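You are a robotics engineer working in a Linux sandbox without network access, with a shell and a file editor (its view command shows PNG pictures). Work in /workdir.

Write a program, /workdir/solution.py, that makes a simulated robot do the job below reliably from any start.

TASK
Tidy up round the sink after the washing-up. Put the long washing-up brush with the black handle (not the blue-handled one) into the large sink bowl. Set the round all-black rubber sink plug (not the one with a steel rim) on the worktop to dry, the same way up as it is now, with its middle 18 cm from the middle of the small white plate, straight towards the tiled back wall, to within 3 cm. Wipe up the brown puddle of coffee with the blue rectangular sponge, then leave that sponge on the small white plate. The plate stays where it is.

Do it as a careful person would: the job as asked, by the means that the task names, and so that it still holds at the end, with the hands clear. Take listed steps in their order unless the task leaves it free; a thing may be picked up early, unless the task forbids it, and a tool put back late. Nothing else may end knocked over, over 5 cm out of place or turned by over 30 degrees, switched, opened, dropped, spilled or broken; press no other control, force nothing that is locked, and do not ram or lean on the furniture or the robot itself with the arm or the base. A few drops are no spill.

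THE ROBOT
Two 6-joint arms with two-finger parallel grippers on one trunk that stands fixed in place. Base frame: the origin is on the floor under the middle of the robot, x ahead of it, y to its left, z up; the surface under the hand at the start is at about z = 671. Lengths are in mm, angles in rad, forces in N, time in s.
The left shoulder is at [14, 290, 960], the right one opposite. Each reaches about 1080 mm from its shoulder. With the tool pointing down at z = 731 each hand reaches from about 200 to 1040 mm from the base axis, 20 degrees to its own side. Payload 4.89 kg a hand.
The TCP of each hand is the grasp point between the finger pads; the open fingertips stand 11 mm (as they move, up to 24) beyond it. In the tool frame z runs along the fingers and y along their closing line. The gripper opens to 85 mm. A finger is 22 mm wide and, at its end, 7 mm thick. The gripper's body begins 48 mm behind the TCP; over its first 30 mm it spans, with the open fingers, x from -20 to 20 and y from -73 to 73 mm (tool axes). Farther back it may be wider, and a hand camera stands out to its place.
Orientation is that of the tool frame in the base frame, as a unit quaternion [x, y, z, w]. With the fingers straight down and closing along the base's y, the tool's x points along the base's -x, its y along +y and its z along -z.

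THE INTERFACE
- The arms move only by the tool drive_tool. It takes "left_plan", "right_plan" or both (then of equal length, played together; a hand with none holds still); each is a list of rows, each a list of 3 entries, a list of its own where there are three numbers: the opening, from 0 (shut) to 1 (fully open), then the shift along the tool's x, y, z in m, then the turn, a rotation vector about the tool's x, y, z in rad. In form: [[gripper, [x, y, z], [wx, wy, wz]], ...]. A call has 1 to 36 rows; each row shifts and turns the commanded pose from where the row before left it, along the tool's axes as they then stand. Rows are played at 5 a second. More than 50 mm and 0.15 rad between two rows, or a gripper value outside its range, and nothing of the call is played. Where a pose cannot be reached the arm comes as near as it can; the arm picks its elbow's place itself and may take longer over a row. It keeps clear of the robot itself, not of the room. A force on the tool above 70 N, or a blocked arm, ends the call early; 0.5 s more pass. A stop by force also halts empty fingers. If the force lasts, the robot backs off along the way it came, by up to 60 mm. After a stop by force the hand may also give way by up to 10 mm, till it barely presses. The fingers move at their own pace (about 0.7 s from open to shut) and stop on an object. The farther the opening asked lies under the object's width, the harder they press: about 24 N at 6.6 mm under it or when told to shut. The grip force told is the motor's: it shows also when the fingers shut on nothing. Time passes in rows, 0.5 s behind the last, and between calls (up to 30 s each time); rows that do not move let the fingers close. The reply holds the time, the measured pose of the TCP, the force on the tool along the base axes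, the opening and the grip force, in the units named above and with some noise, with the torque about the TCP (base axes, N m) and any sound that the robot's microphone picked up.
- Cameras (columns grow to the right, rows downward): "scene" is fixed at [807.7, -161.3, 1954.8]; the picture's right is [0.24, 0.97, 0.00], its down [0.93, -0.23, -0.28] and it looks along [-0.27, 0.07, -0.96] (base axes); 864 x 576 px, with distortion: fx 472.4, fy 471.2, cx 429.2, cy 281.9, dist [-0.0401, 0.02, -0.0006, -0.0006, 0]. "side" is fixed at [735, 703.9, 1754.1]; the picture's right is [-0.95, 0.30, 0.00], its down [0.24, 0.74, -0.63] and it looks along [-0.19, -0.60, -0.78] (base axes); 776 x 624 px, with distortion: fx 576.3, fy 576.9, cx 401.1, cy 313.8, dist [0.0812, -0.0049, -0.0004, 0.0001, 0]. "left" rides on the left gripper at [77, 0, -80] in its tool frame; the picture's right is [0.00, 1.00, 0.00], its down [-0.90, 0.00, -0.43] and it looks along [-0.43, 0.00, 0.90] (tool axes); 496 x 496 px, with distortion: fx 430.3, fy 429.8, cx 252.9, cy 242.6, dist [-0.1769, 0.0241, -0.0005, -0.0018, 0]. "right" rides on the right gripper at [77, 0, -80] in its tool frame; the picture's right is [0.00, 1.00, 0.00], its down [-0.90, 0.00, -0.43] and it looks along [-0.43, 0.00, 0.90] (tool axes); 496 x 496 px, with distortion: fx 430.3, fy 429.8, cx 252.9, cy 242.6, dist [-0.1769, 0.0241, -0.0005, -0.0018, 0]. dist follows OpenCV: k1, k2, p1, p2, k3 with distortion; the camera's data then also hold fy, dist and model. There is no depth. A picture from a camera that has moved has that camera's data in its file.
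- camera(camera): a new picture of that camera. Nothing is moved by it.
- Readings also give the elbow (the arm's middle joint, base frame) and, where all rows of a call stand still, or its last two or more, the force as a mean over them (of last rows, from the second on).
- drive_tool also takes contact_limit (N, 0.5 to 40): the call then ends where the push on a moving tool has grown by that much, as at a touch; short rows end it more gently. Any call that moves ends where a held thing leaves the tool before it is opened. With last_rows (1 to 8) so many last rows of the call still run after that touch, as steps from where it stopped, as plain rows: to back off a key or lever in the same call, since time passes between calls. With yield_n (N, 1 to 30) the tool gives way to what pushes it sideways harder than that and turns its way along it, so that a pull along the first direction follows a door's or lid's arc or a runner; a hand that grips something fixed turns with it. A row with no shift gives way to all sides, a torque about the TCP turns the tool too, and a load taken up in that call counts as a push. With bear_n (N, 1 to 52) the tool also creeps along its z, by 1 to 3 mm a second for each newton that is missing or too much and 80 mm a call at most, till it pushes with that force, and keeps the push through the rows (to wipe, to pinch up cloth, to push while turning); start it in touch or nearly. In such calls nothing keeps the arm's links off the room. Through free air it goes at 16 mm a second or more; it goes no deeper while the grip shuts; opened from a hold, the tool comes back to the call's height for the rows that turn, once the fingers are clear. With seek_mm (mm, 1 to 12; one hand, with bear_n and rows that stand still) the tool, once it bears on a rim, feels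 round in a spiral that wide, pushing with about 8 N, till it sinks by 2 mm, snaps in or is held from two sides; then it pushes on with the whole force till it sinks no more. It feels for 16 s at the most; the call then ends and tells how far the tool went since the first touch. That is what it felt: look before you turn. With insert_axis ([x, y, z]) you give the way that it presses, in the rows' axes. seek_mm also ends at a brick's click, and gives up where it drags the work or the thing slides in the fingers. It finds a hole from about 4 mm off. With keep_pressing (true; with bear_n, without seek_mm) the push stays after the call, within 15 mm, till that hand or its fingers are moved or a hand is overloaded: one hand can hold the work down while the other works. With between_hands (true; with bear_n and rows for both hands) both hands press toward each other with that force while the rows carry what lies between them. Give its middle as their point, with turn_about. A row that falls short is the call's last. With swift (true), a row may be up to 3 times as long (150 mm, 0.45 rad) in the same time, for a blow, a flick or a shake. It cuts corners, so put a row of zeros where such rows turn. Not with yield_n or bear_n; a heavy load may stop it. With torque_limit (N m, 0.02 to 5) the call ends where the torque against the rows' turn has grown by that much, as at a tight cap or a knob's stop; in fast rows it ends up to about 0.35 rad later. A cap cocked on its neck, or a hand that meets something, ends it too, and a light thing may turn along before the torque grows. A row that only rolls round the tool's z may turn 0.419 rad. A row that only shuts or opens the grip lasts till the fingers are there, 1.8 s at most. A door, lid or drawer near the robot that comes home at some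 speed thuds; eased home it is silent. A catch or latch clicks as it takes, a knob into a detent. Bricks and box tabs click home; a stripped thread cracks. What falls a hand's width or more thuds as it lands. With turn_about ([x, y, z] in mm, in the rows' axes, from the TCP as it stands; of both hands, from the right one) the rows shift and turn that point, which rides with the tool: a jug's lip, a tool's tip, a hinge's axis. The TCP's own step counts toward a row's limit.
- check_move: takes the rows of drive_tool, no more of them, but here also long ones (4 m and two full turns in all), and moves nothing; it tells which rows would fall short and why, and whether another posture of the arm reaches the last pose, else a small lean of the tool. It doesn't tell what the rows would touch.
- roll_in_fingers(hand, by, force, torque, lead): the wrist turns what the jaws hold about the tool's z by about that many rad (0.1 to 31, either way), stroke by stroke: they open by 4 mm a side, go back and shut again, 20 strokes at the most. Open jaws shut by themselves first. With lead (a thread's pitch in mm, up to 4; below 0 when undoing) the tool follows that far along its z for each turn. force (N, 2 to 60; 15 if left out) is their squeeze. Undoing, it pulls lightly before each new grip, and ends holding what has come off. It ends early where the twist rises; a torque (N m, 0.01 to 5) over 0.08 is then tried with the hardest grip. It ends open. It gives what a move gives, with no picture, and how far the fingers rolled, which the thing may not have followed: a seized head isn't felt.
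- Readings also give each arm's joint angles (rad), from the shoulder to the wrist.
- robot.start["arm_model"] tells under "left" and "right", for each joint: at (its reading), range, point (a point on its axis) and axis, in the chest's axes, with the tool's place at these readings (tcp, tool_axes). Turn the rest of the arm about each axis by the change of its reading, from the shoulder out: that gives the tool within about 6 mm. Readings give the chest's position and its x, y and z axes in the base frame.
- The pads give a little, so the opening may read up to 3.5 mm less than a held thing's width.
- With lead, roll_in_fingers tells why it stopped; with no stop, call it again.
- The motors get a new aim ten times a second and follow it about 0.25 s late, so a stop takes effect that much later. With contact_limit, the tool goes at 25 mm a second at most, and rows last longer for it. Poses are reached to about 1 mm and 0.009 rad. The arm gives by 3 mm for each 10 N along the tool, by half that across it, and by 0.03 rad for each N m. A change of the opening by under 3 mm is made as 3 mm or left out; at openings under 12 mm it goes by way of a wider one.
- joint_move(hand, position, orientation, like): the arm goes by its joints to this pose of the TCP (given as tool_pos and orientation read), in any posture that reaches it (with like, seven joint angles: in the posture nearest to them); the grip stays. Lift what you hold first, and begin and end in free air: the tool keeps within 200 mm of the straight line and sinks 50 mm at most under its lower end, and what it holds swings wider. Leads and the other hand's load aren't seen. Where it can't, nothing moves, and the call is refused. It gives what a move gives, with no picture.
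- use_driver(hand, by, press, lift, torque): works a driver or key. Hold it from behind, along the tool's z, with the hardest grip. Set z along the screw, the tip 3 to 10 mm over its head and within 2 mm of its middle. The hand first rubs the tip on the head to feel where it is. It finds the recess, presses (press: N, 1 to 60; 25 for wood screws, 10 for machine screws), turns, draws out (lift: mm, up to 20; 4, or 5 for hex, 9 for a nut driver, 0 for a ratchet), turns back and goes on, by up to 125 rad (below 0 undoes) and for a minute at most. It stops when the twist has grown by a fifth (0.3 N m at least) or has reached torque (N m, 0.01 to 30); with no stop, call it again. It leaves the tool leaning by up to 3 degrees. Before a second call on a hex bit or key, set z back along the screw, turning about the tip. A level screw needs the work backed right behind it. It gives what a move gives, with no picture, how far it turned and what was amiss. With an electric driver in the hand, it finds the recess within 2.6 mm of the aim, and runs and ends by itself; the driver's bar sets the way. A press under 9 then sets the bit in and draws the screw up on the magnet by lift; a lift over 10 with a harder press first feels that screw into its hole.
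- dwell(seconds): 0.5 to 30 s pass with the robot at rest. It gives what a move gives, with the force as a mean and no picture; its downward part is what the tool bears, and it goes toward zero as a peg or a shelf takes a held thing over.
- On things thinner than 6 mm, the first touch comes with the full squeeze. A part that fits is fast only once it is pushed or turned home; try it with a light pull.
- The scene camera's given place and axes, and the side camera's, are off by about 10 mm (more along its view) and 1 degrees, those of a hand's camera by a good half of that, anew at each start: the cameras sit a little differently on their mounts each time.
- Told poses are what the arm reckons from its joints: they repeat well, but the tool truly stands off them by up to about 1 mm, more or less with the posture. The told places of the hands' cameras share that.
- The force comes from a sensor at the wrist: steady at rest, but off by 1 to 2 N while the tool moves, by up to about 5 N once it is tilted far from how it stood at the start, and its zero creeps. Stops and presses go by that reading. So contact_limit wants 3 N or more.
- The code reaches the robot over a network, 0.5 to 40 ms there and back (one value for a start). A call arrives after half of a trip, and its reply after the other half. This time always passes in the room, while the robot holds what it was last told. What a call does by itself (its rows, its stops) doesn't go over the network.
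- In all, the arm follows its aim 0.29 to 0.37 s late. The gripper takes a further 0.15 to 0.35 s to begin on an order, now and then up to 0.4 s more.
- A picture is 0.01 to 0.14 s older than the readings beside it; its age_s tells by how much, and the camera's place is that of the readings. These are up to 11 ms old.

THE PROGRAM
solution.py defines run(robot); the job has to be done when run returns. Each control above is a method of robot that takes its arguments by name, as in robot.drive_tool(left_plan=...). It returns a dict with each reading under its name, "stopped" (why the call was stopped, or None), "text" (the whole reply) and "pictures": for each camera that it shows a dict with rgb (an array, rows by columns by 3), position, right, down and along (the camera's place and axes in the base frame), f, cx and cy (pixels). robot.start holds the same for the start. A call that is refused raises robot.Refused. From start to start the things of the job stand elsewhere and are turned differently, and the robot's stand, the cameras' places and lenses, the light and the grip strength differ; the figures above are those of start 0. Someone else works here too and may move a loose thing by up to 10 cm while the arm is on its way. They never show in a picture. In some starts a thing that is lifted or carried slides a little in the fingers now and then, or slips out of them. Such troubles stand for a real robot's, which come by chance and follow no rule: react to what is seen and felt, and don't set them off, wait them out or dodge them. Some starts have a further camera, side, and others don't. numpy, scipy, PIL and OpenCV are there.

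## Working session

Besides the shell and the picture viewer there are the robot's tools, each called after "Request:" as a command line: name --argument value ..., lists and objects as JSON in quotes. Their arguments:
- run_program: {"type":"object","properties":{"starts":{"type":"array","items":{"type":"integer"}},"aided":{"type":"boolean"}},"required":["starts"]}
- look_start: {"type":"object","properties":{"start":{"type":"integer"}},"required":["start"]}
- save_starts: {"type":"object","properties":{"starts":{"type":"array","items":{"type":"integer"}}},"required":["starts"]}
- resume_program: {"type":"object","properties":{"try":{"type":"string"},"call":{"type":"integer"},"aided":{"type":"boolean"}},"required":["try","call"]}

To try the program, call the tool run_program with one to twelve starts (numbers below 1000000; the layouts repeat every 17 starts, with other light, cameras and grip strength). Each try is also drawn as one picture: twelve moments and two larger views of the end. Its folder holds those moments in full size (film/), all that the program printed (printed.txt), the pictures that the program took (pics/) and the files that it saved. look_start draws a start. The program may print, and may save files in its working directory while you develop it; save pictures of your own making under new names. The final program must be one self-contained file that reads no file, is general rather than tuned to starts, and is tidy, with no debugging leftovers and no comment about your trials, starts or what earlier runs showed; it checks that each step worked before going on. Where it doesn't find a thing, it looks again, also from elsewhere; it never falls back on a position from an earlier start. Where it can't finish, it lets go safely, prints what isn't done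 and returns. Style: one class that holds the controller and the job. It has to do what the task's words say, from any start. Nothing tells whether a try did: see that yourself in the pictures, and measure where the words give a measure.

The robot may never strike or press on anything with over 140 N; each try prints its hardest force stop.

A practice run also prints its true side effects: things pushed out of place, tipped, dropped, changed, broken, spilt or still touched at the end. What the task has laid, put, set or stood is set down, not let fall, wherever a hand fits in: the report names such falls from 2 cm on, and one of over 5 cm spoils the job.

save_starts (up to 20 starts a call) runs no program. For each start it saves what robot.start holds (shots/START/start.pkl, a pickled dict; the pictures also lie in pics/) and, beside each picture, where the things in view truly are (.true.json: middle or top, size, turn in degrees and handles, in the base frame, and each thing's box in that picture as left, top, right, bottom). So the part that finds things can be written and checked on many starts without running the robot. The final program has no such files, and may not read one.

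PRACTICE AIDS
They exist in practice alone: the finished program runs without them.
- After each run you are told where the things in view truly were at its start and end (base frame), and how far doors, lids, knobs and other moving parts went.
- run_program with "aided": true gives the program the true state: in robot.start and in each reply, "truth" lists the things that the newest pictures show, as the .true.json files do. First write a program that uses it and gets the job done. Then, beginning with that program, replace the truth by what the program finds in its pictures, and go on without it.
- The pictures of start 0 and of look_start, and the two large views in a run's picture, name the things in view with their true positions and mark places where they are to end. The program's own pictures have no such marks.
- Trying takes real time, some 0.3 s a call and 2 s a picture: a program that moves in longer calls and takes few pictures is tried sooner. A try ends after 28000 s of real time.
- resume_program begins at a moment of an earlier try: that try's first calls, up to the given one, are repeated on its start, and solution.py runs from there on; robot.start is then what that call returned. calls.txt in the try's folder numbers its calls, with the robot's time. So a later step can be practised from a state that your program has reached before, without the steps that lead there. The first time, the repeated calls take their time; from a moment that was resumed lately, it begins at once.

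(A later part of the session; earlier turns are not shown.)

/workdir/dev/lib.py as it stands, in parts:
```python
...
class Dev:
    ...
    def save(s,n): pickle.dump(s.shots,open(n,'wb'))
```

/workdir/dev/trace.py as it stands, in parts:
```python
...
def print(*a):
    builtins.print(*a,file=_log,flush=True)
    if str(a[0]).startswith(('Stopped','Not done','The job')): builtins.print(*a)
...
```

View /workdir/dev/z2.png

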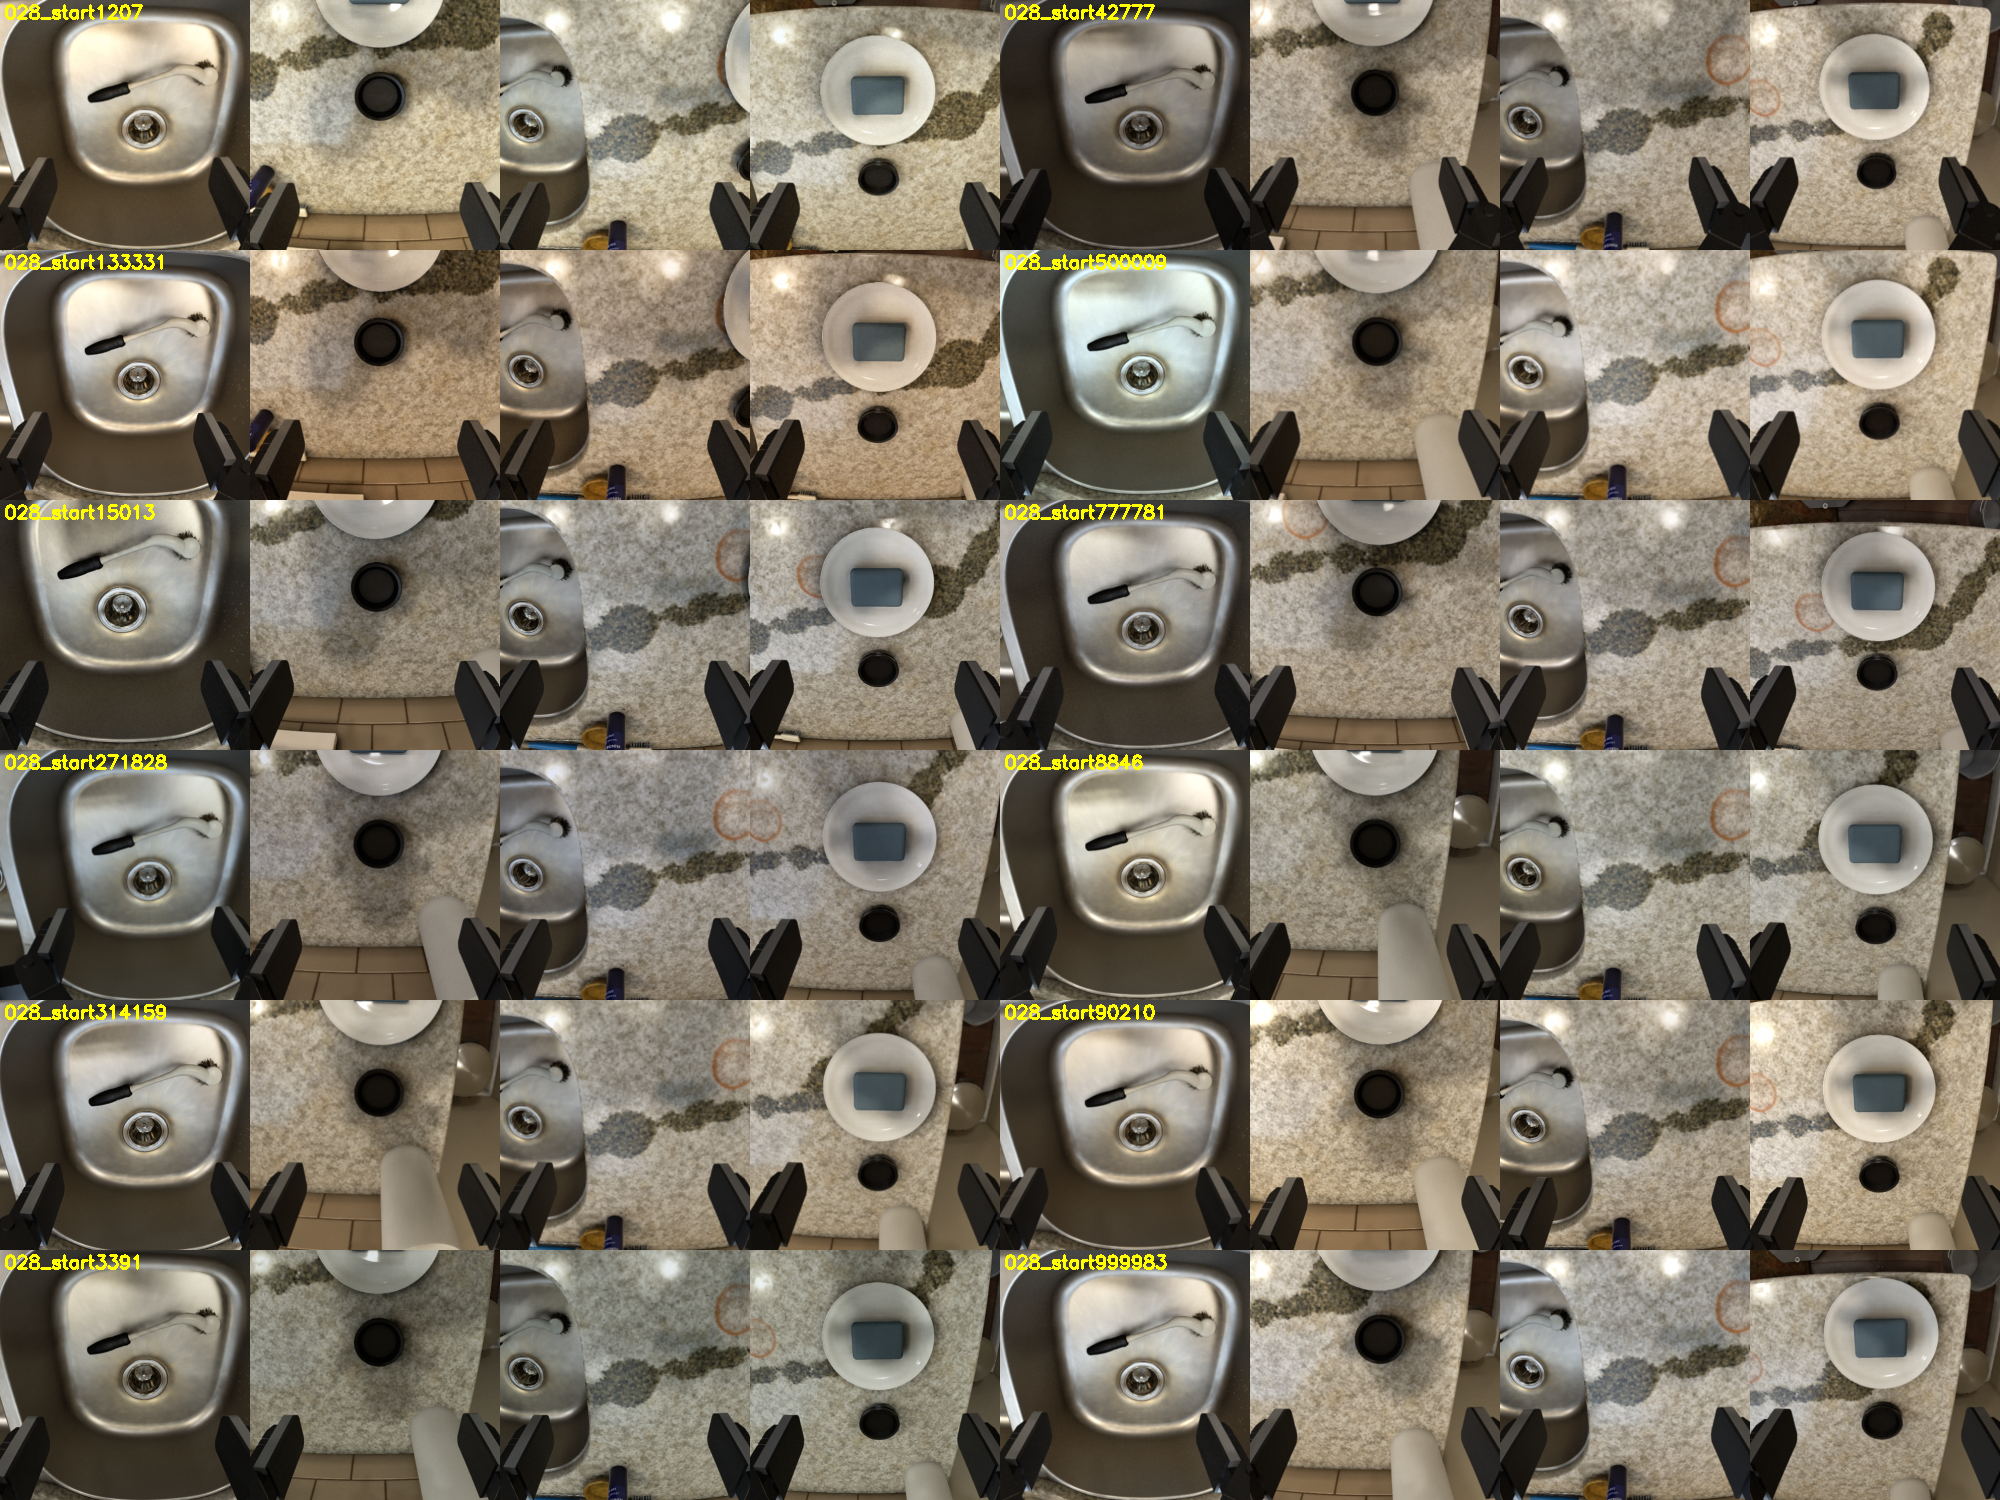

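View /workdir/dev/z.png

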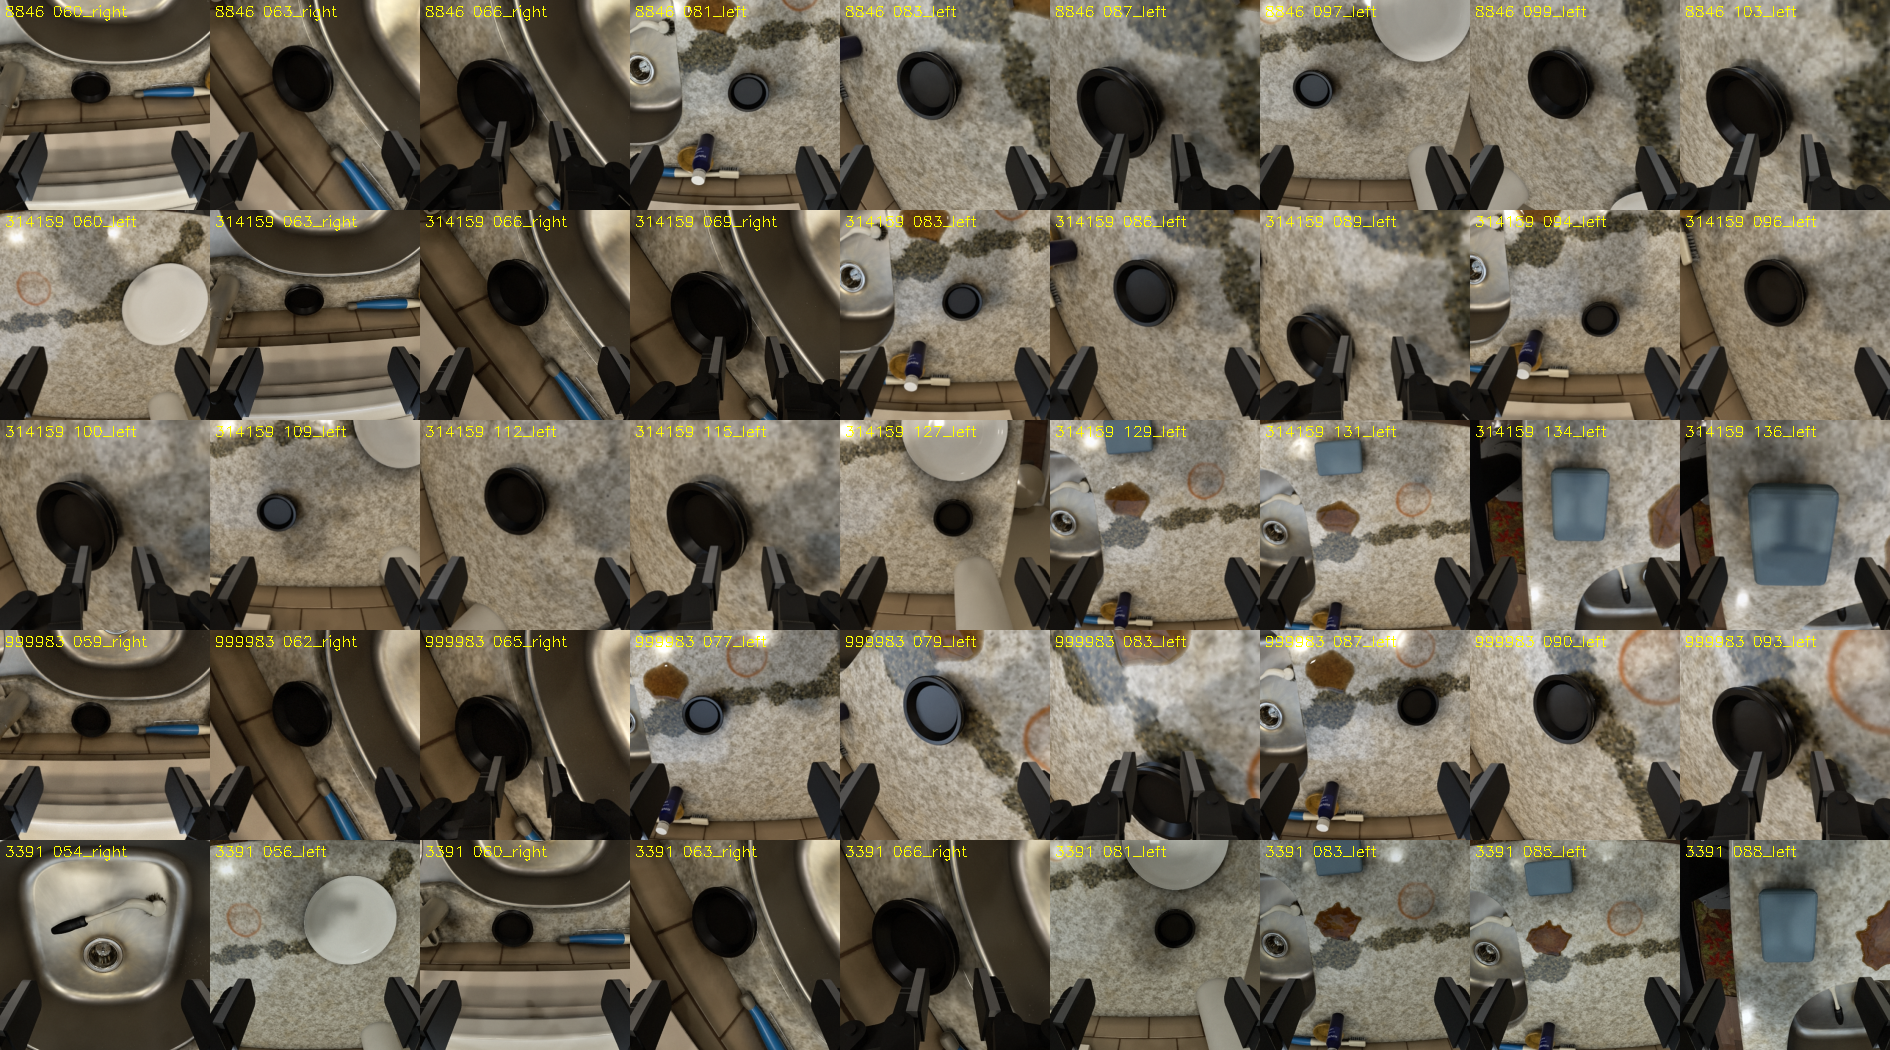

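```bash
cd /workdir; md5sum solution.py; cat src/*.py | md5sum; ls runs | tail -14; echo; cat runs/028_start3391/printed.txt; echo; tail -60 runs/028_start3391/calls.txt | cut -c1-200; ls runs/028_start3391/pics | grep png | tail -30
```

```text
b96eeddc8ee2bf553ab243cabe8e65d9  solution.py
b96eeddc8ee2bf553ab243cabe8e65d9  -
027_start65
027_start66
028_start1207
028_start133331
028_start15013
028_start271828
028_start314159
028_start3391
028_start42777
028_start500009
028_start777781
028_start8846
028_start90210
028_start999983

The job is done.

56 103.8 s drive_tool
57 111.0 s drive_tool
58 114.4 s drive_tool
59 115.7 s drive_tool
60 116.9 s drive_tool
61 123.0 s drive_tool
62 125.3 s drive_tool
63 125.3 s camera
64 128.3 s drive_tool
65 128.3 s camera
66 129.6 s drive_tool
67 129.6 s camera
68 133.7 s drive_tool
69 133.7 s camera
70 135.4 s drive_tool
71 135.4 s camera
72 138.0 s drive_tool
73 139.9 s drive_tool
74 142.0 s drive_tool
75 143.4 s drive_tool
76 146.4 s drive_tool
77 148.6 s drive_tool
78 151.6 s drive_tool
79 153.1 s drive_tool
80 155.6 s drive_tool
81 155.6 s camera
82 158.1 s drive_tool
83 161.2 s drive_tool
84 164.1 s drive_tool
85 166.8 s drive_tool
86 167.8 s drive_tool
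87 170.5 s drive_tool
88 171.6 s drive_tool
89 174.2 s drive_tool
90 175.7 s drive_tool
91 178.5 s drive_tool
92 181.0 s drive_tool
93 181.0 s camera
94 182.1 s drive_tool
95 185.0 s drive_tool
96 186.5 s drive_tool
97 187.7 s drive_tool
98 191.4 s drive_tool
99 191.4 s camera
100 193.0 s drive_tool
101 193.0 s camera
102 196.2 s drive_tool
103 196.2 s camera
104 199.8 s drive_tool
105 199.8 s camera
106 202.0 s drive_tool
107 202.1 s camera
108 205.5 s drive_tool
109 205.5 s camera
110 208.6 s drive_tool
111 208.6 s camera
112 210.2 s drive_tool
113 210.2 s camera
114 212.4 s drive_tool
115 213.9 s drive_tool
014_right.png
016_right.png
019_right.png
021_right.png
024_right.png
026_right.png
029_right.png
032_right.png
034_right.png
038_right.png
054_right.png
056_left.png
060_right.png
063_right.png
066_right.png
081_left.png
083_left.png
085_left.png
088_left.png
090_left.png
102_right.png
117_right.png
124_left.png
126_left.png
128_right.png
130_left.png
133_left.png
135_left.png
137_left.png
139_left.png
```

```bash
cd /workdir; grep -n "def " solution.py | sed -n 1,140p; grep -nE "open\(|truth|pickle|imwrite|imread|np\.load|np\.save" solution.py
```

```text
47:def other_than(hand):
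51:def unit(vector):
56:def heading(angle):
60:def bearing(vector):
64:def wrap(angle):
68:def turn(angle):
72:def at_height(point, z):
76:def leaning(towards, lean):
81:def tool_frame(yaw, pointing=-UP):
88:def yaw_of(frame):
93:def support(point):
98:def bowl_distance(points):
106:def box_distance(points, low, high):
111:def edge_distance(beside, above):
115:def post_distance(points, axis, radius, top):
120:def line_distance(points, start, end):
128:def camera_axes(picture):
132:def lens(picture):
138:def remounted(picture, mount):
146:def project(picture, points):
160:def onto_level(picture, points, z):
166:def sample(picture, points):
175:def level_grid(centre, reach, step, z):
181:def blur(image, sigma):
185:def shrink(mask, size):
189:def log_grey(colours):
193:def finger_mask(picture, opening, mount=np.zeros(6)):
214:def fit_mount(pictures, centre):
240:    def mismatch(guess):
258:def best_cell(scores):
269:def bowl_scores(picture, centre, reach, step, angle=0.0):
281:def rough_bowl(pictures):
292:def fine_bowl(pictures, near):
309:def lightness(colours):
313:def darkness(colours):
317:def blueness(colours):
321:def lathe(*profile):
328:def rounded_block(length, width, height, radius):
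333:def shade(inside, beside, percentile):
337:def tint(inside, beside):
367:def placed(points, pose):
371:def outline(picture, body, pose, count=80):
389:def nearest_edges(picture, measure, pixels, normals, reach):
398:def fit_outline(pictures, parts, guess, slack):
417:        def misses(trial):
435:def likely_places(picture, parts, level, yaws, allowed, count=3):
465:def inside_and_beside(picture, body, pose):
480:def recognise(pictures, name, guess, least_in_view=0.6):
501:def best_fit(fits):
505:def shows_dome(picture, plug):
512:def brown_patches(picture, grid, allowed):
526:    def __init__(self, robot):
541:    def pose(self, hand):
545:    def joints(self, hand):
548:    def width(self, hand):
551:    def place(self, x, y, z=WORKTOP):
555:    def local(self, points):
559:    def in_bowl(self, points, inset=0.0):
562:    def on_worktop(self, points, inset=0.0):
568:    def open_worktop(self, points):
574:    def arm_model(self, hand):
584:    def forward(self, hand, joints):
597:    def inverse(self, hand, position, frame, joints):
610:    def balls(self, hand, joints, opening):
628:    def gap(self, hand, joints, opening):
648:    def reach_bearing(self, hand, position):
651:    def room(self, hand, poses, opening):
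664:    def choose(self, hand, options, opening, wanted=30.0):
678:    def line(self, hand, start, end, step):
691:    def play(self, hand, poses, **options):
706:    def slide(self, hand, position, frame=None, step=25.0, **options):
712:    def settle(self, hand, position, frame):
717:    def route(self, hand, position, frame):
743:    def travel(self, hand, position, frame):
750:    def set_jaws(self, hand, opening):
756:    def park(self, hand):
764:    def shoot(self, hand):
770:    def look(self, hand, target, distance, yaw, lean=0.0):
786:    def nearer_hand(self, point):
789:    def detect(self, picture, name):
803:    def detect_puddle(self, picture):
818:    def find(self, name):
839:    def is_at(self, hand, name, pose):
845:    def calibrate(self, hand):
860:    def survey(self):
890:    def grasp_poses(self, position, frame, back):
894:    def go_in(self, hand, name, pose, position, frame):
905:    def feel_in(self, hand, position, frame, opening, ease):
915:    def back_out(self, hand):
919:    def take(self, hand, balls):
924:    def holds(self, hand):
929:    def carry(self, hand, position, frame):
938:    def lower(self, hand, z):
950:    def let_go(self, hand, name, opening):
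959:    def draw_clear(self, hand):
964:        def merit(end):
978:    def brush_holds(self, hand, brush):
994:    def brush_grasp(self, hand, brush):
1008:    def measure_brush(self, hand, brush, hover):
1026:    def pick_brush(self, hand, brush):
1053:    def brush_berth(self, hand, height):
1068:    def put_brush_in_bowl(self):
1088:    def rim_grip(self, centre, towards, lean, side):
1094:    def best_rim_grip(self, hand, centre, leans, sides=(1, -1), preferred=0.0):
1103:    def close_in_on_plug(self, hand, plug, grip):
1117:    def pick_plug(self, hand, plug, swing):
1140:    def plug_berth(self, hand, goal, lean, side):
1152:    def put_plug_behind_plate(self):
1176:    def pick_sponge(self, hand):
1206:    def strokes(self, coffee):
1221:    def wipe(self, hand, coffee):
1236:    def coffee_left(self, hand):
1250:    def over_plate(self, hand):
1255:    def wipe_up_coffee(self):
1273:    def put_sponge_on_plate(self):
1287:    def come_to_rest(self):
1299:    def attempt(self, step):
1307:    def persist(self, step):
1316:    def run(self):
1331:def run(robot):
```

```bash
cd /workdir; sed -n 1176,1332p solution.py; echo ------; sed -n 1,56p runs/028_start3391/calls.txt | awk '{printf "%s:%s:%s  ", $1,$2,substr($4,1,1)}'; echo; sed -n 116,140p runs/028_start3391/calls.txt | awk '{printf "%s:%s:%s  ", $1,$2,substr($4,1,1)}'; echo; ls runs/028_start3391 runs/028_start3391/film; ls runs/028_start3391/pics | grep png | tr '\n' ' '
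```

```text
    def pick_sponge(self, hand):
        """Take the sponge across its width and lift it."""
        for _ in range(6):
            sponge = self.find("sponge")
            facings = sorted((sponge[3], sponge[3] + math.pi),
                             key=lambda a: abs(wrap(a - self.wall_bearing + math.pi / 2)))
            self.park(other_than(hand))
            options = [self.grasp_poses(sponge[:3] + SPONGE_GRIP * UP, tool_frame(facing), 110)
                       for facing in facings]
            poses = self.choose(hand, options, FULL_OPENING, wanted=MARGIN)
            if poses is None:
                raise RuntimeError("the sponge is out of reach")
            self.set_jaws(hand, FULL_OPENING)
            fit = recognise([self.shoot(hand)], "sponge", sponge) if self.travel(hand, *poses[0]) else None
            if fit is None:
                continue
            sponge, facing = fit[0], yaw_of(poses[0][1])
            frame = tool_frame(facing + wrap(2 * (sponge[3] - facing)) / 2)
            position = at_height(sponge, max(sponge[2], support(sponge[:3])) + SPONGE_GRIP)
            self.slide(hand, position + 35 * UP, frame)
            if not self.go_in(hand, "sponge", sponge, position, frame):
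                continue
            self.set_jaws(hand, 42.0)
            self.take(hand, [(position + frame @ (x, y, 14), 12) for x in (-30, 30) for y in (-18, 18)])
            self.slide(hand, position + 50 * UP, step=15.0)
            if self.holds(hand):
                return
            self.let_go(hand, "sponge", FULL_OPENING)
        raise RuntimeError("the sponge could not be picked up")

    def strokes(self, coffee):
        """Corners of overlapping strokes over the coffee, towards the wall and back, clear of
        the plate."""
        local = self.local(coffee)
        low, high = local.min(0), local.max(0)
        inset = min(SPONGE_SIZE[0] / 2 - 20, (high[1] - low[1]) / 2)
        first, last = low[1] + inset, high[1] - inset
        lanes = np.linspace(first, last, math.ceil((last - first) / 35) + 1)
        ends = [low[0] - 25, high[0] + 25]
        corners = np.array([self.place(x, y) for k, y in enumerate(lanes)
                            for x in (ends[::-1] if k % 2 else ends)])
        away = corners - self.seen["plate"]
        too_near = np.maximum(PLATE_RADIUS + 55 - np.linalg.norm(away, axis=1, keepdims=True), 0)
        return corners + too_near * unit(away)

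    def wipe(self, hand, coffee):
        """Wipe over the coffee and lift the sponge again; False if it slipped out."""
        corners = self.strokes(coffee)
        frame = tool_frame(min((self.wall_bearing + math.pi / 2, self.wall_bearing - math.pi / 2),
                               key=lambda a: abs(wrap(a - yaw_of(self.pose(hand)[1])))))
        if not self.carry(hand, corners[0] + (SPONGE_GRIP + 45) * UP, frame):
            return False
        self.lower(hand, WORKTOP + SPONGE_GRIP)
        for corner in corners[1:]:
            z = self.pose(hand)[0][2]
            if not self.holds(hand) or self.slide(hand, at_height(corner, z), frame, step=14.0, bear_n=5):
                break
        self.slide(hand, self.pose(hand)[0] + 55 * UP, step=15.0)
        return self.holds(hand)

    def coffee_left(self, hand):
        """The points in and round the puddle's place that are still brown."""
        centre = self.puddle.mean(0)
        grid = level_grid(centre, 150, 1.5, WORKTOP)
        reach = np.linalg.norm(self.puddle - centre, axis=1).max() + 30
        place = (np.linalg.norm(grid - centre, axis=2) < reach) & self.open_worktop(grid)
        for swing in (0.0, 1.2, -1.2):
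            picture = self.look(hand, centre, 340, self.wall_bearing + swing)
            if picture is not None:
                brown, seen = brown_patches(picture, grid, self.open_worktop(grid))
                if seen[place].mean() > 0.97:
                    return grid[shrink(brown, 2) & place]
        raise RuntimeError("the puddle's place could not be seen")

    def over_plate(self, hand):
        """Bring the sponge over the plate; False if it slipped out."""
        height = (PLATE_FLOOR + SPONGE_GRIP + 45) * UP
        return self.carry(hand, self.seen["plate"] + height, tool_frame(yaw_of(self.pose(hand)[1])))

    def wipe_up_coffee(self):
        hand = "left"
        if self.puddle is None:
            coffee = self.puddle = self.find("coffee")
        else:
            coffee = self.coffee_left(hand)
        for _ in range(7):
            if len(coffee) < 10:
                return
            self.park(other_than(hand))
            if self.load[hand] is None:
                self.pick_sponge(hand)
            if self.wipe(hand, coffee) and self.over_plate(hand):
                coffee = self.coffee_left(other_than(hand))
            else:
                self.let_go(hand, "sponge", FULL_OPENING)
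        raise RuntimeError("some coffee is left")

    def put_sponge_on_plate(self):
        hand = "left"
        for _ in range(6):
            if self.load[hand] is None:
                if np.linalg.norm((self.find("sponge") - self.find("plate"))[:2]) < 30:
                    return
                self.pick_sponge(hand)
            if self.over_plate(hand):
                self.lower(hand, WORKTOP + PLATE_FLOOR + SPONGE_GRIP)
            self.let_go(hand, "sponge", FULL_OPENING)
        raise RuntimeError("the sponge could not be laid on the plate")

    # ------------------------------------------------------------------------ the job

    def come_to_rest(self):
        """Set down whatever is still held and draw both hands back."""
        for hand in HANDS:
            if self.load[hand] is not None:
                if self.holds(hand):
                    self.travel(hand, self.place(0, 400, WORKTOP + 90), self.pose(hand)[1])
                    position = self.pose(hand)[0]
                    floor = BOWL_FLOOR if self.in_bowl(position) else WORKTOP
                    self.slide(hand, at_height(position, floor + 10), step=4.0, contact_limit=4)
                self.let_go(hand, "load", FULL_OPENING if self.opening[hand] else 30.0)
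            self.park(hand)

    def attempt(self, step):
        """Carry out a step; gives what stopped it, or None."""
        try:
            step()
        except (RuntimeError, self.robot.Refused) as reason:
            return str(reason)
        return None

    def persist(self, step):
        """Carry out a step, if need be a second time from rest; gives what stopped it, or None."""
        for _ in range(2):
            trouble = self.attempt(step)
            if trouble is None:
                break
            self.attempt(self.come_to_rest)
        return trouble

    def run(self):
        """Each step begins and ends by looking, so a second round checks that all still holds."""
        steps = {"put the brush into the large bowl": self.put_brush_in_bowl,
                 "set the plug behind the plate": self.put_plug_behind_plate,
                 "wipe up the coffee": self.wipe_up_coffee,
                 "leave the sponge on the plate": self.put_sponge_on_plate}
        troubles = dict.fromkeys(steps, self.attempt(self.survey))
        for name, step in 2 * list(steps.items()):
            troubles[name] = troubles[name] or self.persist(step)
        if self.bowl is not None:
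            self.attempt(self.come_to_rest)
        undone = [f"{name} ({trouble})" for name, trouble in troubles.items() if trouble]
        print(f"Not done: {'; '.join(undone)}." if undone else "The job is done.")


def run(robot):
    SinkTidier(robot).run()
------
1:2.6:d  2:2.6:c  3:6.3:d  4:6.3:c  5:9.4:d  6:9.4:c  7:12.9:d  8:12.9:c  9:16.5:d  10:19.4:d  11:19.4:c  12:23.1:d  13:23.1:c  14:26.2:d  15:26.2:c  16:29.7:d  17:29.7:c  18:32.9:d  19:32.9:c  20:36.4:d  21:36.4:c  22:41.4:d  23:41.4:c  24:49.1:d  25:49.1:c  26:50.4:d  27:50.5:c  28:53.0:d  29:54.3:d  30:54.3:c  31:57.8:d  32:59.3:d  33:60.9:d  34:62.8:d  35:65.1:d  36:67.4:d  37:71.8:d  38:73.3:d  39:74.6:d  40:76.0:d  41:80.1:d  42:80.1:c  43:84.0:d  44:84.0:c  45:86.1:d  46:88.5:d  47:88.5:c  48:93.5:d  49:93.5:c  50:95.4:d  51:96.7:d  52:96.7:c  53:99.3:d  54:100.6:d  55:102.0:d  56:103.8:d  

runs/028_start3391:
calls.txt
film
film.png
pics
printed.txt
solution.py

runs/028_start3391/film:
00_0s.png
01_19s.png
02_33s.png
03_54s.png
04_67s.png
05_86s.png
06_99s.png
07_125s.png
08_142s.png
09_170s.png
10_191s.png
11_214s.png
000_left.png 000_right.png 000_scene.png 000_side.png 002_left.png 005_left.png 007_left.png 010_left.png 014_right.png 016_right.png 019_right.png 021_right.png 024_right.png 026_right.png 029_right.png 032_right.png 034_right.png 038_right.png 054_right.png 056_left.png 060_right.png 063_right.png 066_right.png 081_left.png 083_left.png 085_left.png 088_left.png 090_left.png 102_right.png 117_right.png 124_left.png 126_left.png 128_right.png 130_left.png 133_left.png 135_left.png 137_left.png 139_left.png 
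```

```bash
cd /workdir; python3 - <<'E'
from PIL import Image, ImageDraw
names=['081_left','083_left','085_left','088_left','090_left','102_right','117_right','124_left','126_left','128_right','130_left','133_left']
W=400
im=Image.new('RGB',(W*4,W*3))
for i,n in enumerate(names):
    p=Image.open(f'runs/028_start3391/pics/{n}.png').convert('RGB').resize((W,W))
    ImageDraw.Draw(p).text((5,5),n,fill=(255,0,0))
    im.paste(p,((i%4)*W,(i//4)*W))
im.save('z3391.png')
E
```

```text
(no output)
```

View /workdir/z3391.png

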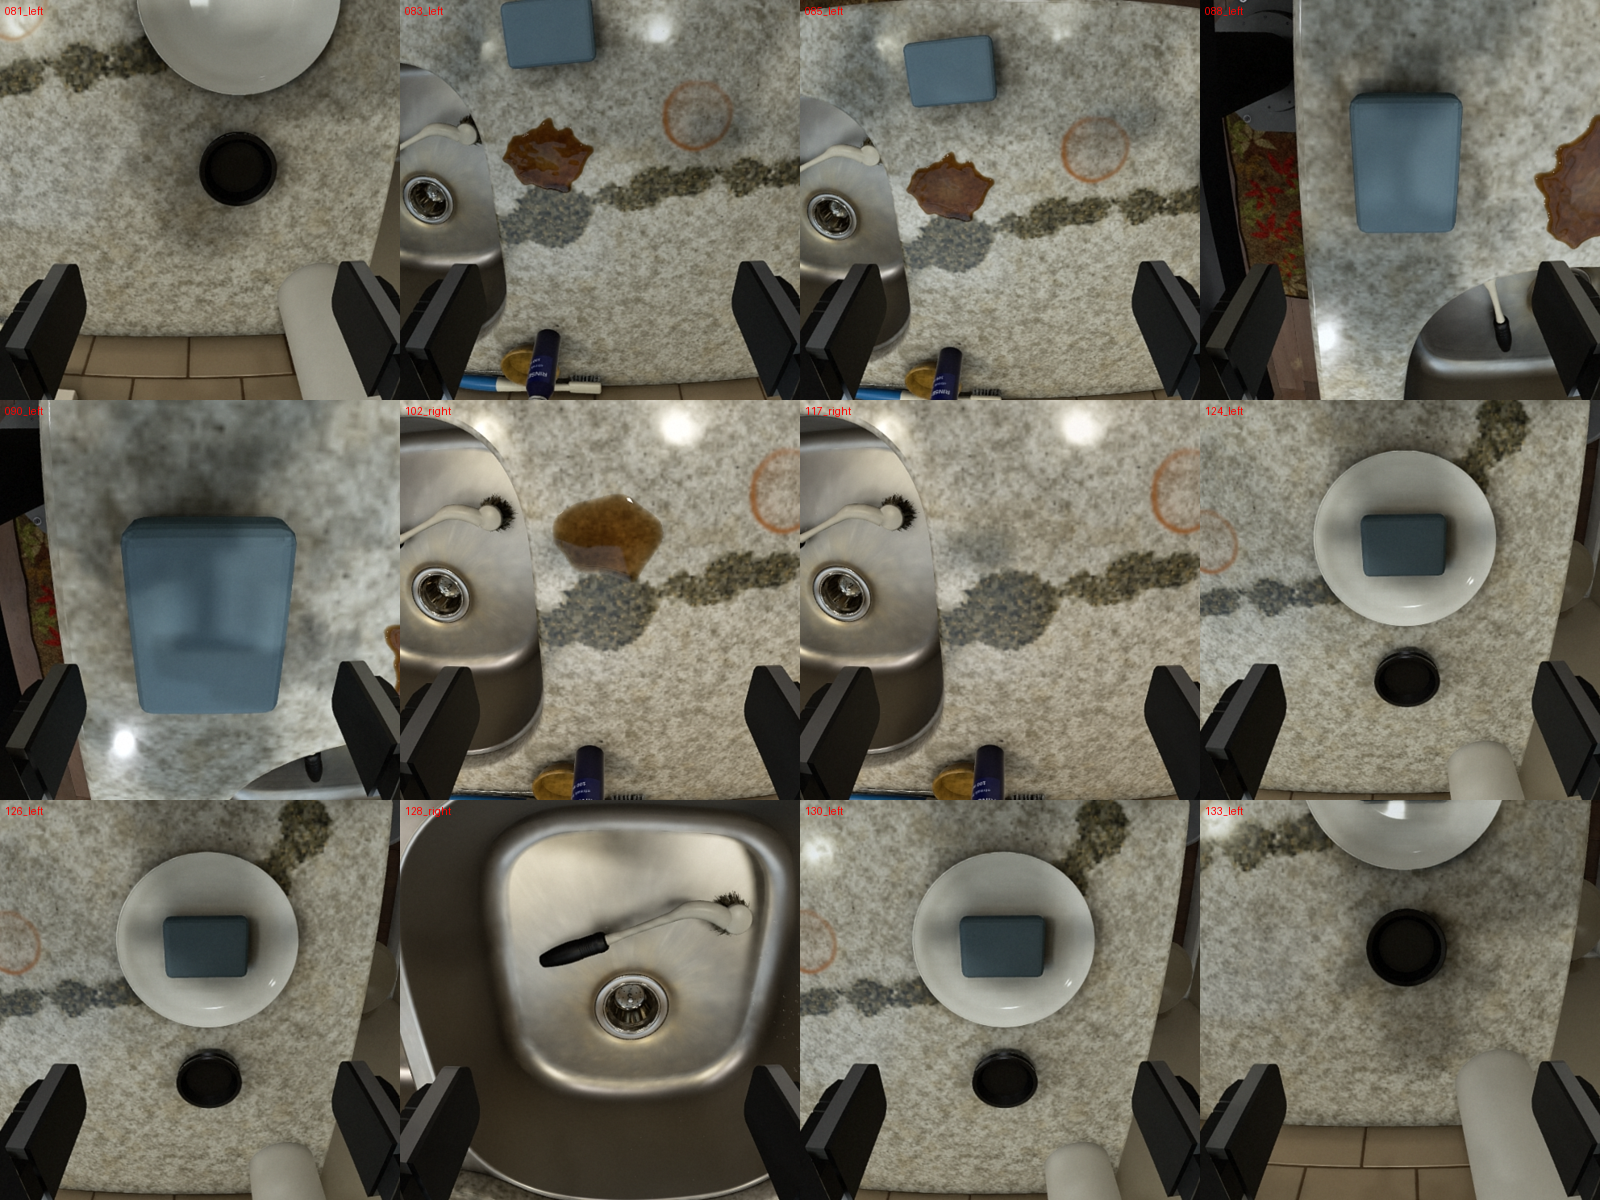

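```bash
cd /workdir; for d in runs/026_* runs/027_* runs/028_*; do printf "%-24s %s  %s\n" $(basename $d) "$(awk '{printf "%s", ($4=="camera"?"C":".")}' $d/calls.txt | rev | cut -c1-62 | rev)" "$(ls $d/pics | grep png | tail -13 | sed 's/.*_//; s/.png//' | cut -c1 | tr -d '\n')"; done; sed -n 678,712p solution.py; sed -n 924,958p solution.py
```

```text
026_start43                llllrllrlllll
026_start44                llllrllrlllll
026_start45                llllrllrlllll
026_start46                llllrllrlllll
026_start47                llllrllrlllll
026_start48                llllrllrlllll
026_start49                llllrllrlllll
026_start50                llllrllrlllll
026_start51                llllrllrlllll
026_start52                llllrllrlllll
026_start53                lllrllrrlllll
026_start54                llllrllrlllll
027_start55                llllrllrlllll
027_start56                llllrllrlllll
027_start57                llllrllrlllll
027_start58                llllrllrlllll
027_start59                llllrllrlllll
027_start60                llllrllrlllll
027_start61                llllrllrlllll
027_start62                llllrllrlllll
027_start63                llllrllrlllll
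027_start64                llllrllrlllll
027_start65                llllrllrlllll
027_start66                llllrllrlllll
028_start1207              llllrllrlllll
028_start133331            llllrllrlllll
028_start15013             lllrllrrlllll
028_start271828            llllrllrlllll
028_start314159            llllrllrlllll
028_start3391              lllrrllrlllll
028_start42777             llllrllrlllll
028_start500009            llllrllrlllll
028_start777781            llllrllrlllll
028_start8846              llllrllrlllll
028_start90210             llllrllrlllll
028_start999983            llllrllrlllll
    def line(self, hand, start, end, step):
        """Poses along a straight line, turning the way that keeps the wrist in its range."""
        yaws = []
        for position, frame in (start, end):
            ahead = self.reach_bearing(hand, position)
            yaws.append(ahead + wrap(yaw_of(frame) - ahead))
        swing = abs(yaws[1] - yaws[0]) + np.linalg.norm(end[1][:, 2] - start[1][:, 2])
        count = max(1, math.ceil(max(np.linalg.norm(end[0] - start[0]) / step, swing / 0.12)))
        return [(start[0] + share * (end[0] - start[0]),
                 tool_frame(yaws[0] + share * (yaws[1] - yaws[0]),
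                            unit(start[1][:, 2] + share * (end[1][:, 2] - start[1][:, 2]))))
                for share in np.arange(1, count + 1) / count]

    def play(self, hand, poses, **options):
        """Drive through poses; gives the reason of a stop, or None."""
        for first in range(0, len(poses), 36):
            position, frame = self.pose(hand)
            rows = []
            for next_position, next_frame in poses[first:first + 36]:
                rows.append([self.opening[hand] / FULL_OPENING,
                             (frame.T @ (next_position - position) / 1000).tolist(),
                             Rotation.from_matrix(frame.T @ next_frame).as_rotvec().tolist()])
                position, frame = next_position, next_frame
            self.reading = self.robot.drive_tool(**{hand + "_plan": rows}, **options)
            if self.reading["stopped"]:
                return self.reading["stopped"]
        return None

    def slide(self, hand, position, frame=None, step=25.0, **options):
        """A short straight move whose room has been checked by the caller."""
        start = self.pose(hand)
        end = (np.asarray(position, float), start[1] if frame is None else frame)
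        return self.play(hand, self.line(hand, start, end, step), **options)

    def settle(self, hand, position, frame):
    def holds(self, hand):
        if self.opening[hand] > 0:
            return float(self.reading[hand + "_gripper_force"]) > 2.0
        return self.width(hand) > 5.0

    def carry(self, hand, position, frame):
        """Bring what a hand holds to a pose; False if it slipped out on the way."""
        for _ in range(3):
            if not self.holds(hand):
                return False
            if self.travel(hand, position, frame):
                return self.holds(hand)
        raise RuntimeError("the way is barred")

    def lower(self, hand, z):
        """Lower a hand till its load stands, which is expected with the TCP at z. A load that
        hangs askew touches sooner and is pressed level."""
        position = self.pose(hand)[0]
        if self.holds(hand) and position[2] > z + 90:
            self.slide(hand, at_height(position, z + 80), step=30.0)
        for limit in (4, 9, 14):
            touched = self.holds(hand) and self.slide(hand, at_height(position, z - 20), step=4.0,
                                                      contact_limit=limit)
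            if not touched or self.pose(hand)[0][2] < z + 14:
                break

    def let_go(self, hand, name, opening):
        """Open the jaws and draw back; remembers where the thing is to be looked for."""
        position = self.pose(hand)[0]
        self.seen[name] = at_height(position, BOWL_FLOOR if self.in_bowl(position, 20) else WORKTOP)
        self.load[hand] = None
        self.set_jaws(hand, opening)
        if position[2] < support(position) + 70:
            self.back_out(hand)
bash: rev: command not found
bash: rev: command not found
bash: rev: command not found
bash: rev: command not found
bash: rev: command not found
bash: rev: command not found
bash: rev: command not found
bash: rev: command not found
bash: rev: command not found
bash: rev: command not found
bash: rev: command not found
bash: rev: command not found
bash: rev: command not found
bash: rev: command not found
bash: rev: command not found
bash: rev: command not found
bash: rev: command not found
bash: rev: command not found
bash: rev: command not found
bash: rev: command not found
bash: rev: command not found
bash: rev: command not found
bash: rev: command not found
bash: rev: command not found
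bash: rev: command not found
bash: rev: command not found
bash: rev: command not found
bash: rev: command not found
bash: rev: command not found
bash: rev: command not found
bash: rev: command not found
bash: rev: command not found
bash: rev: command not found
bash: rev: command not found
bash: rev: command not found
bash: rev: command not found
bash: rev: command not found
bash: rev: command not found
bash: rev: command not found
bash: rev: command not found
bash: rev: command not found
bash: rev: command not found
bash: rev: command not found
bash: rev: command not found
bash: rev: command not found
bash: rev: command not found
bash: rev: command not found
bash: rev: command not found
bash: rev: command not found
bash: rev: command not found
bash: rev: command not found
bash: rev: command not found
bash: rev: command not found
bash: rev: command not found
bash: rev: command not found
bash: rev: command not found
bash: rev: command not found
bash: rev: command not found
bash: rev: command not found
bash: rev: command not found
bash: rev: command not found
bash: rev: command not found
bash: rev: command not found
bash: rev: command not found
bash: rev: command not found
bash: rev: command not found
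bash: rev: command not found
bash: rev: command not found
bash: rev: command not found
bash: rev: command not found
bash: rev: command not found
bash: rev: command not found
```

```bash
cd /workdir; python3 - <<'E'
from PIL import Image, ImageDraw
import glob,os
ds=sorted(glob.glob('runs/026_*')+glob.glob('runs/027_*')+glob.glob('runs/028_*'))
W=250
tiles=[]
for d in ds:
    ps=sorted(p for p in glob.glob(d+'/pics/*.png') if '_left' in p or '_right' in p)
    rights=[p for p in ps if 'right' in os.path.basename(p)]
    # the right hand's looks at the puddle's place come before its last look, which is at the brush
    lefts=[int(os.path.basename(p)[:3]) for p in ps if 'left' in os.path.basename(p)]
    sel=[]
    for p in reversed(rights[:-1]):
        n=int(os.path.basename(p)[:3])
        if sel:
            m=int(os.path.basename(sel[-1])[:3])
            if any(n<l<m for l in lefts): break
        sel.append(p)
    print(os.path.basename(d), [os.path.basename(p) for p in reversed(sel)])
    for p in reversed(sel):
        t=Image.open(p).convert('RGB').resize((W,W))
        ImageDraw.Draw(t).text((3,3),os.path.basename(d)[9:]+' '+os.path.basename(p)[:3],fill=(255,0,0))
        tiles.append(t)
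C=8
im=Image.new('RGB',(W*C,W*((len(tiles)+C-1)//C)))
for i,t in enumerate(tiles): im.paste(t,((i%C)*W,(i//C)*W))
im.save('zwipes.png'); print(len(tiles))
E
```

```text
026_start43 ['107_right.png']
026_start44 ['106_right.png']
026_start45 ['109_right.png']
026_start46 ['107_right.png']
026_start47 ['127_right.png']
026_start48 ['108_right.png']
026_start49 ['135_right.png']
026_start50 ['126_right.png']
026_start51 ['107_right.png']
026_start52 ['129_right.png']
026_start53 ['119_right.png']
026_start54 ['108_right.png']
027_start55 ['127_right.png']
027_start56 ['107_right.png']
027_start57 ['126_right.png']
027_start58 ['110_right.png']
027_start59 ['109_right.png']
027_start60 ['107_right.png']
027_start61 ['106_right.png']
027_start62 ['109_right.png']
027_start63 ['109_right.png']
027_start64 ['127_right.png']
027_start65 ['108_right.png']
027_start66 ['126_right.png']
028_start1207 ['108_right.png']
028_start133331 ['108_right.png']
028_start15013 ['120_right.png']
028_start271828 ['127_right.png']
028_start314159 ['153_right.png']
028_start3391 ['102_right.png', '117_right.png']
028_start42777 ['107_right.png']
028_start500009 ['108_right.png']
028_start777781 ['109_right.png']
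028_start8846 ['141_right.png']
028_start90210 ['106_right.png']
028_start999983 ['132_right.png']
37
```

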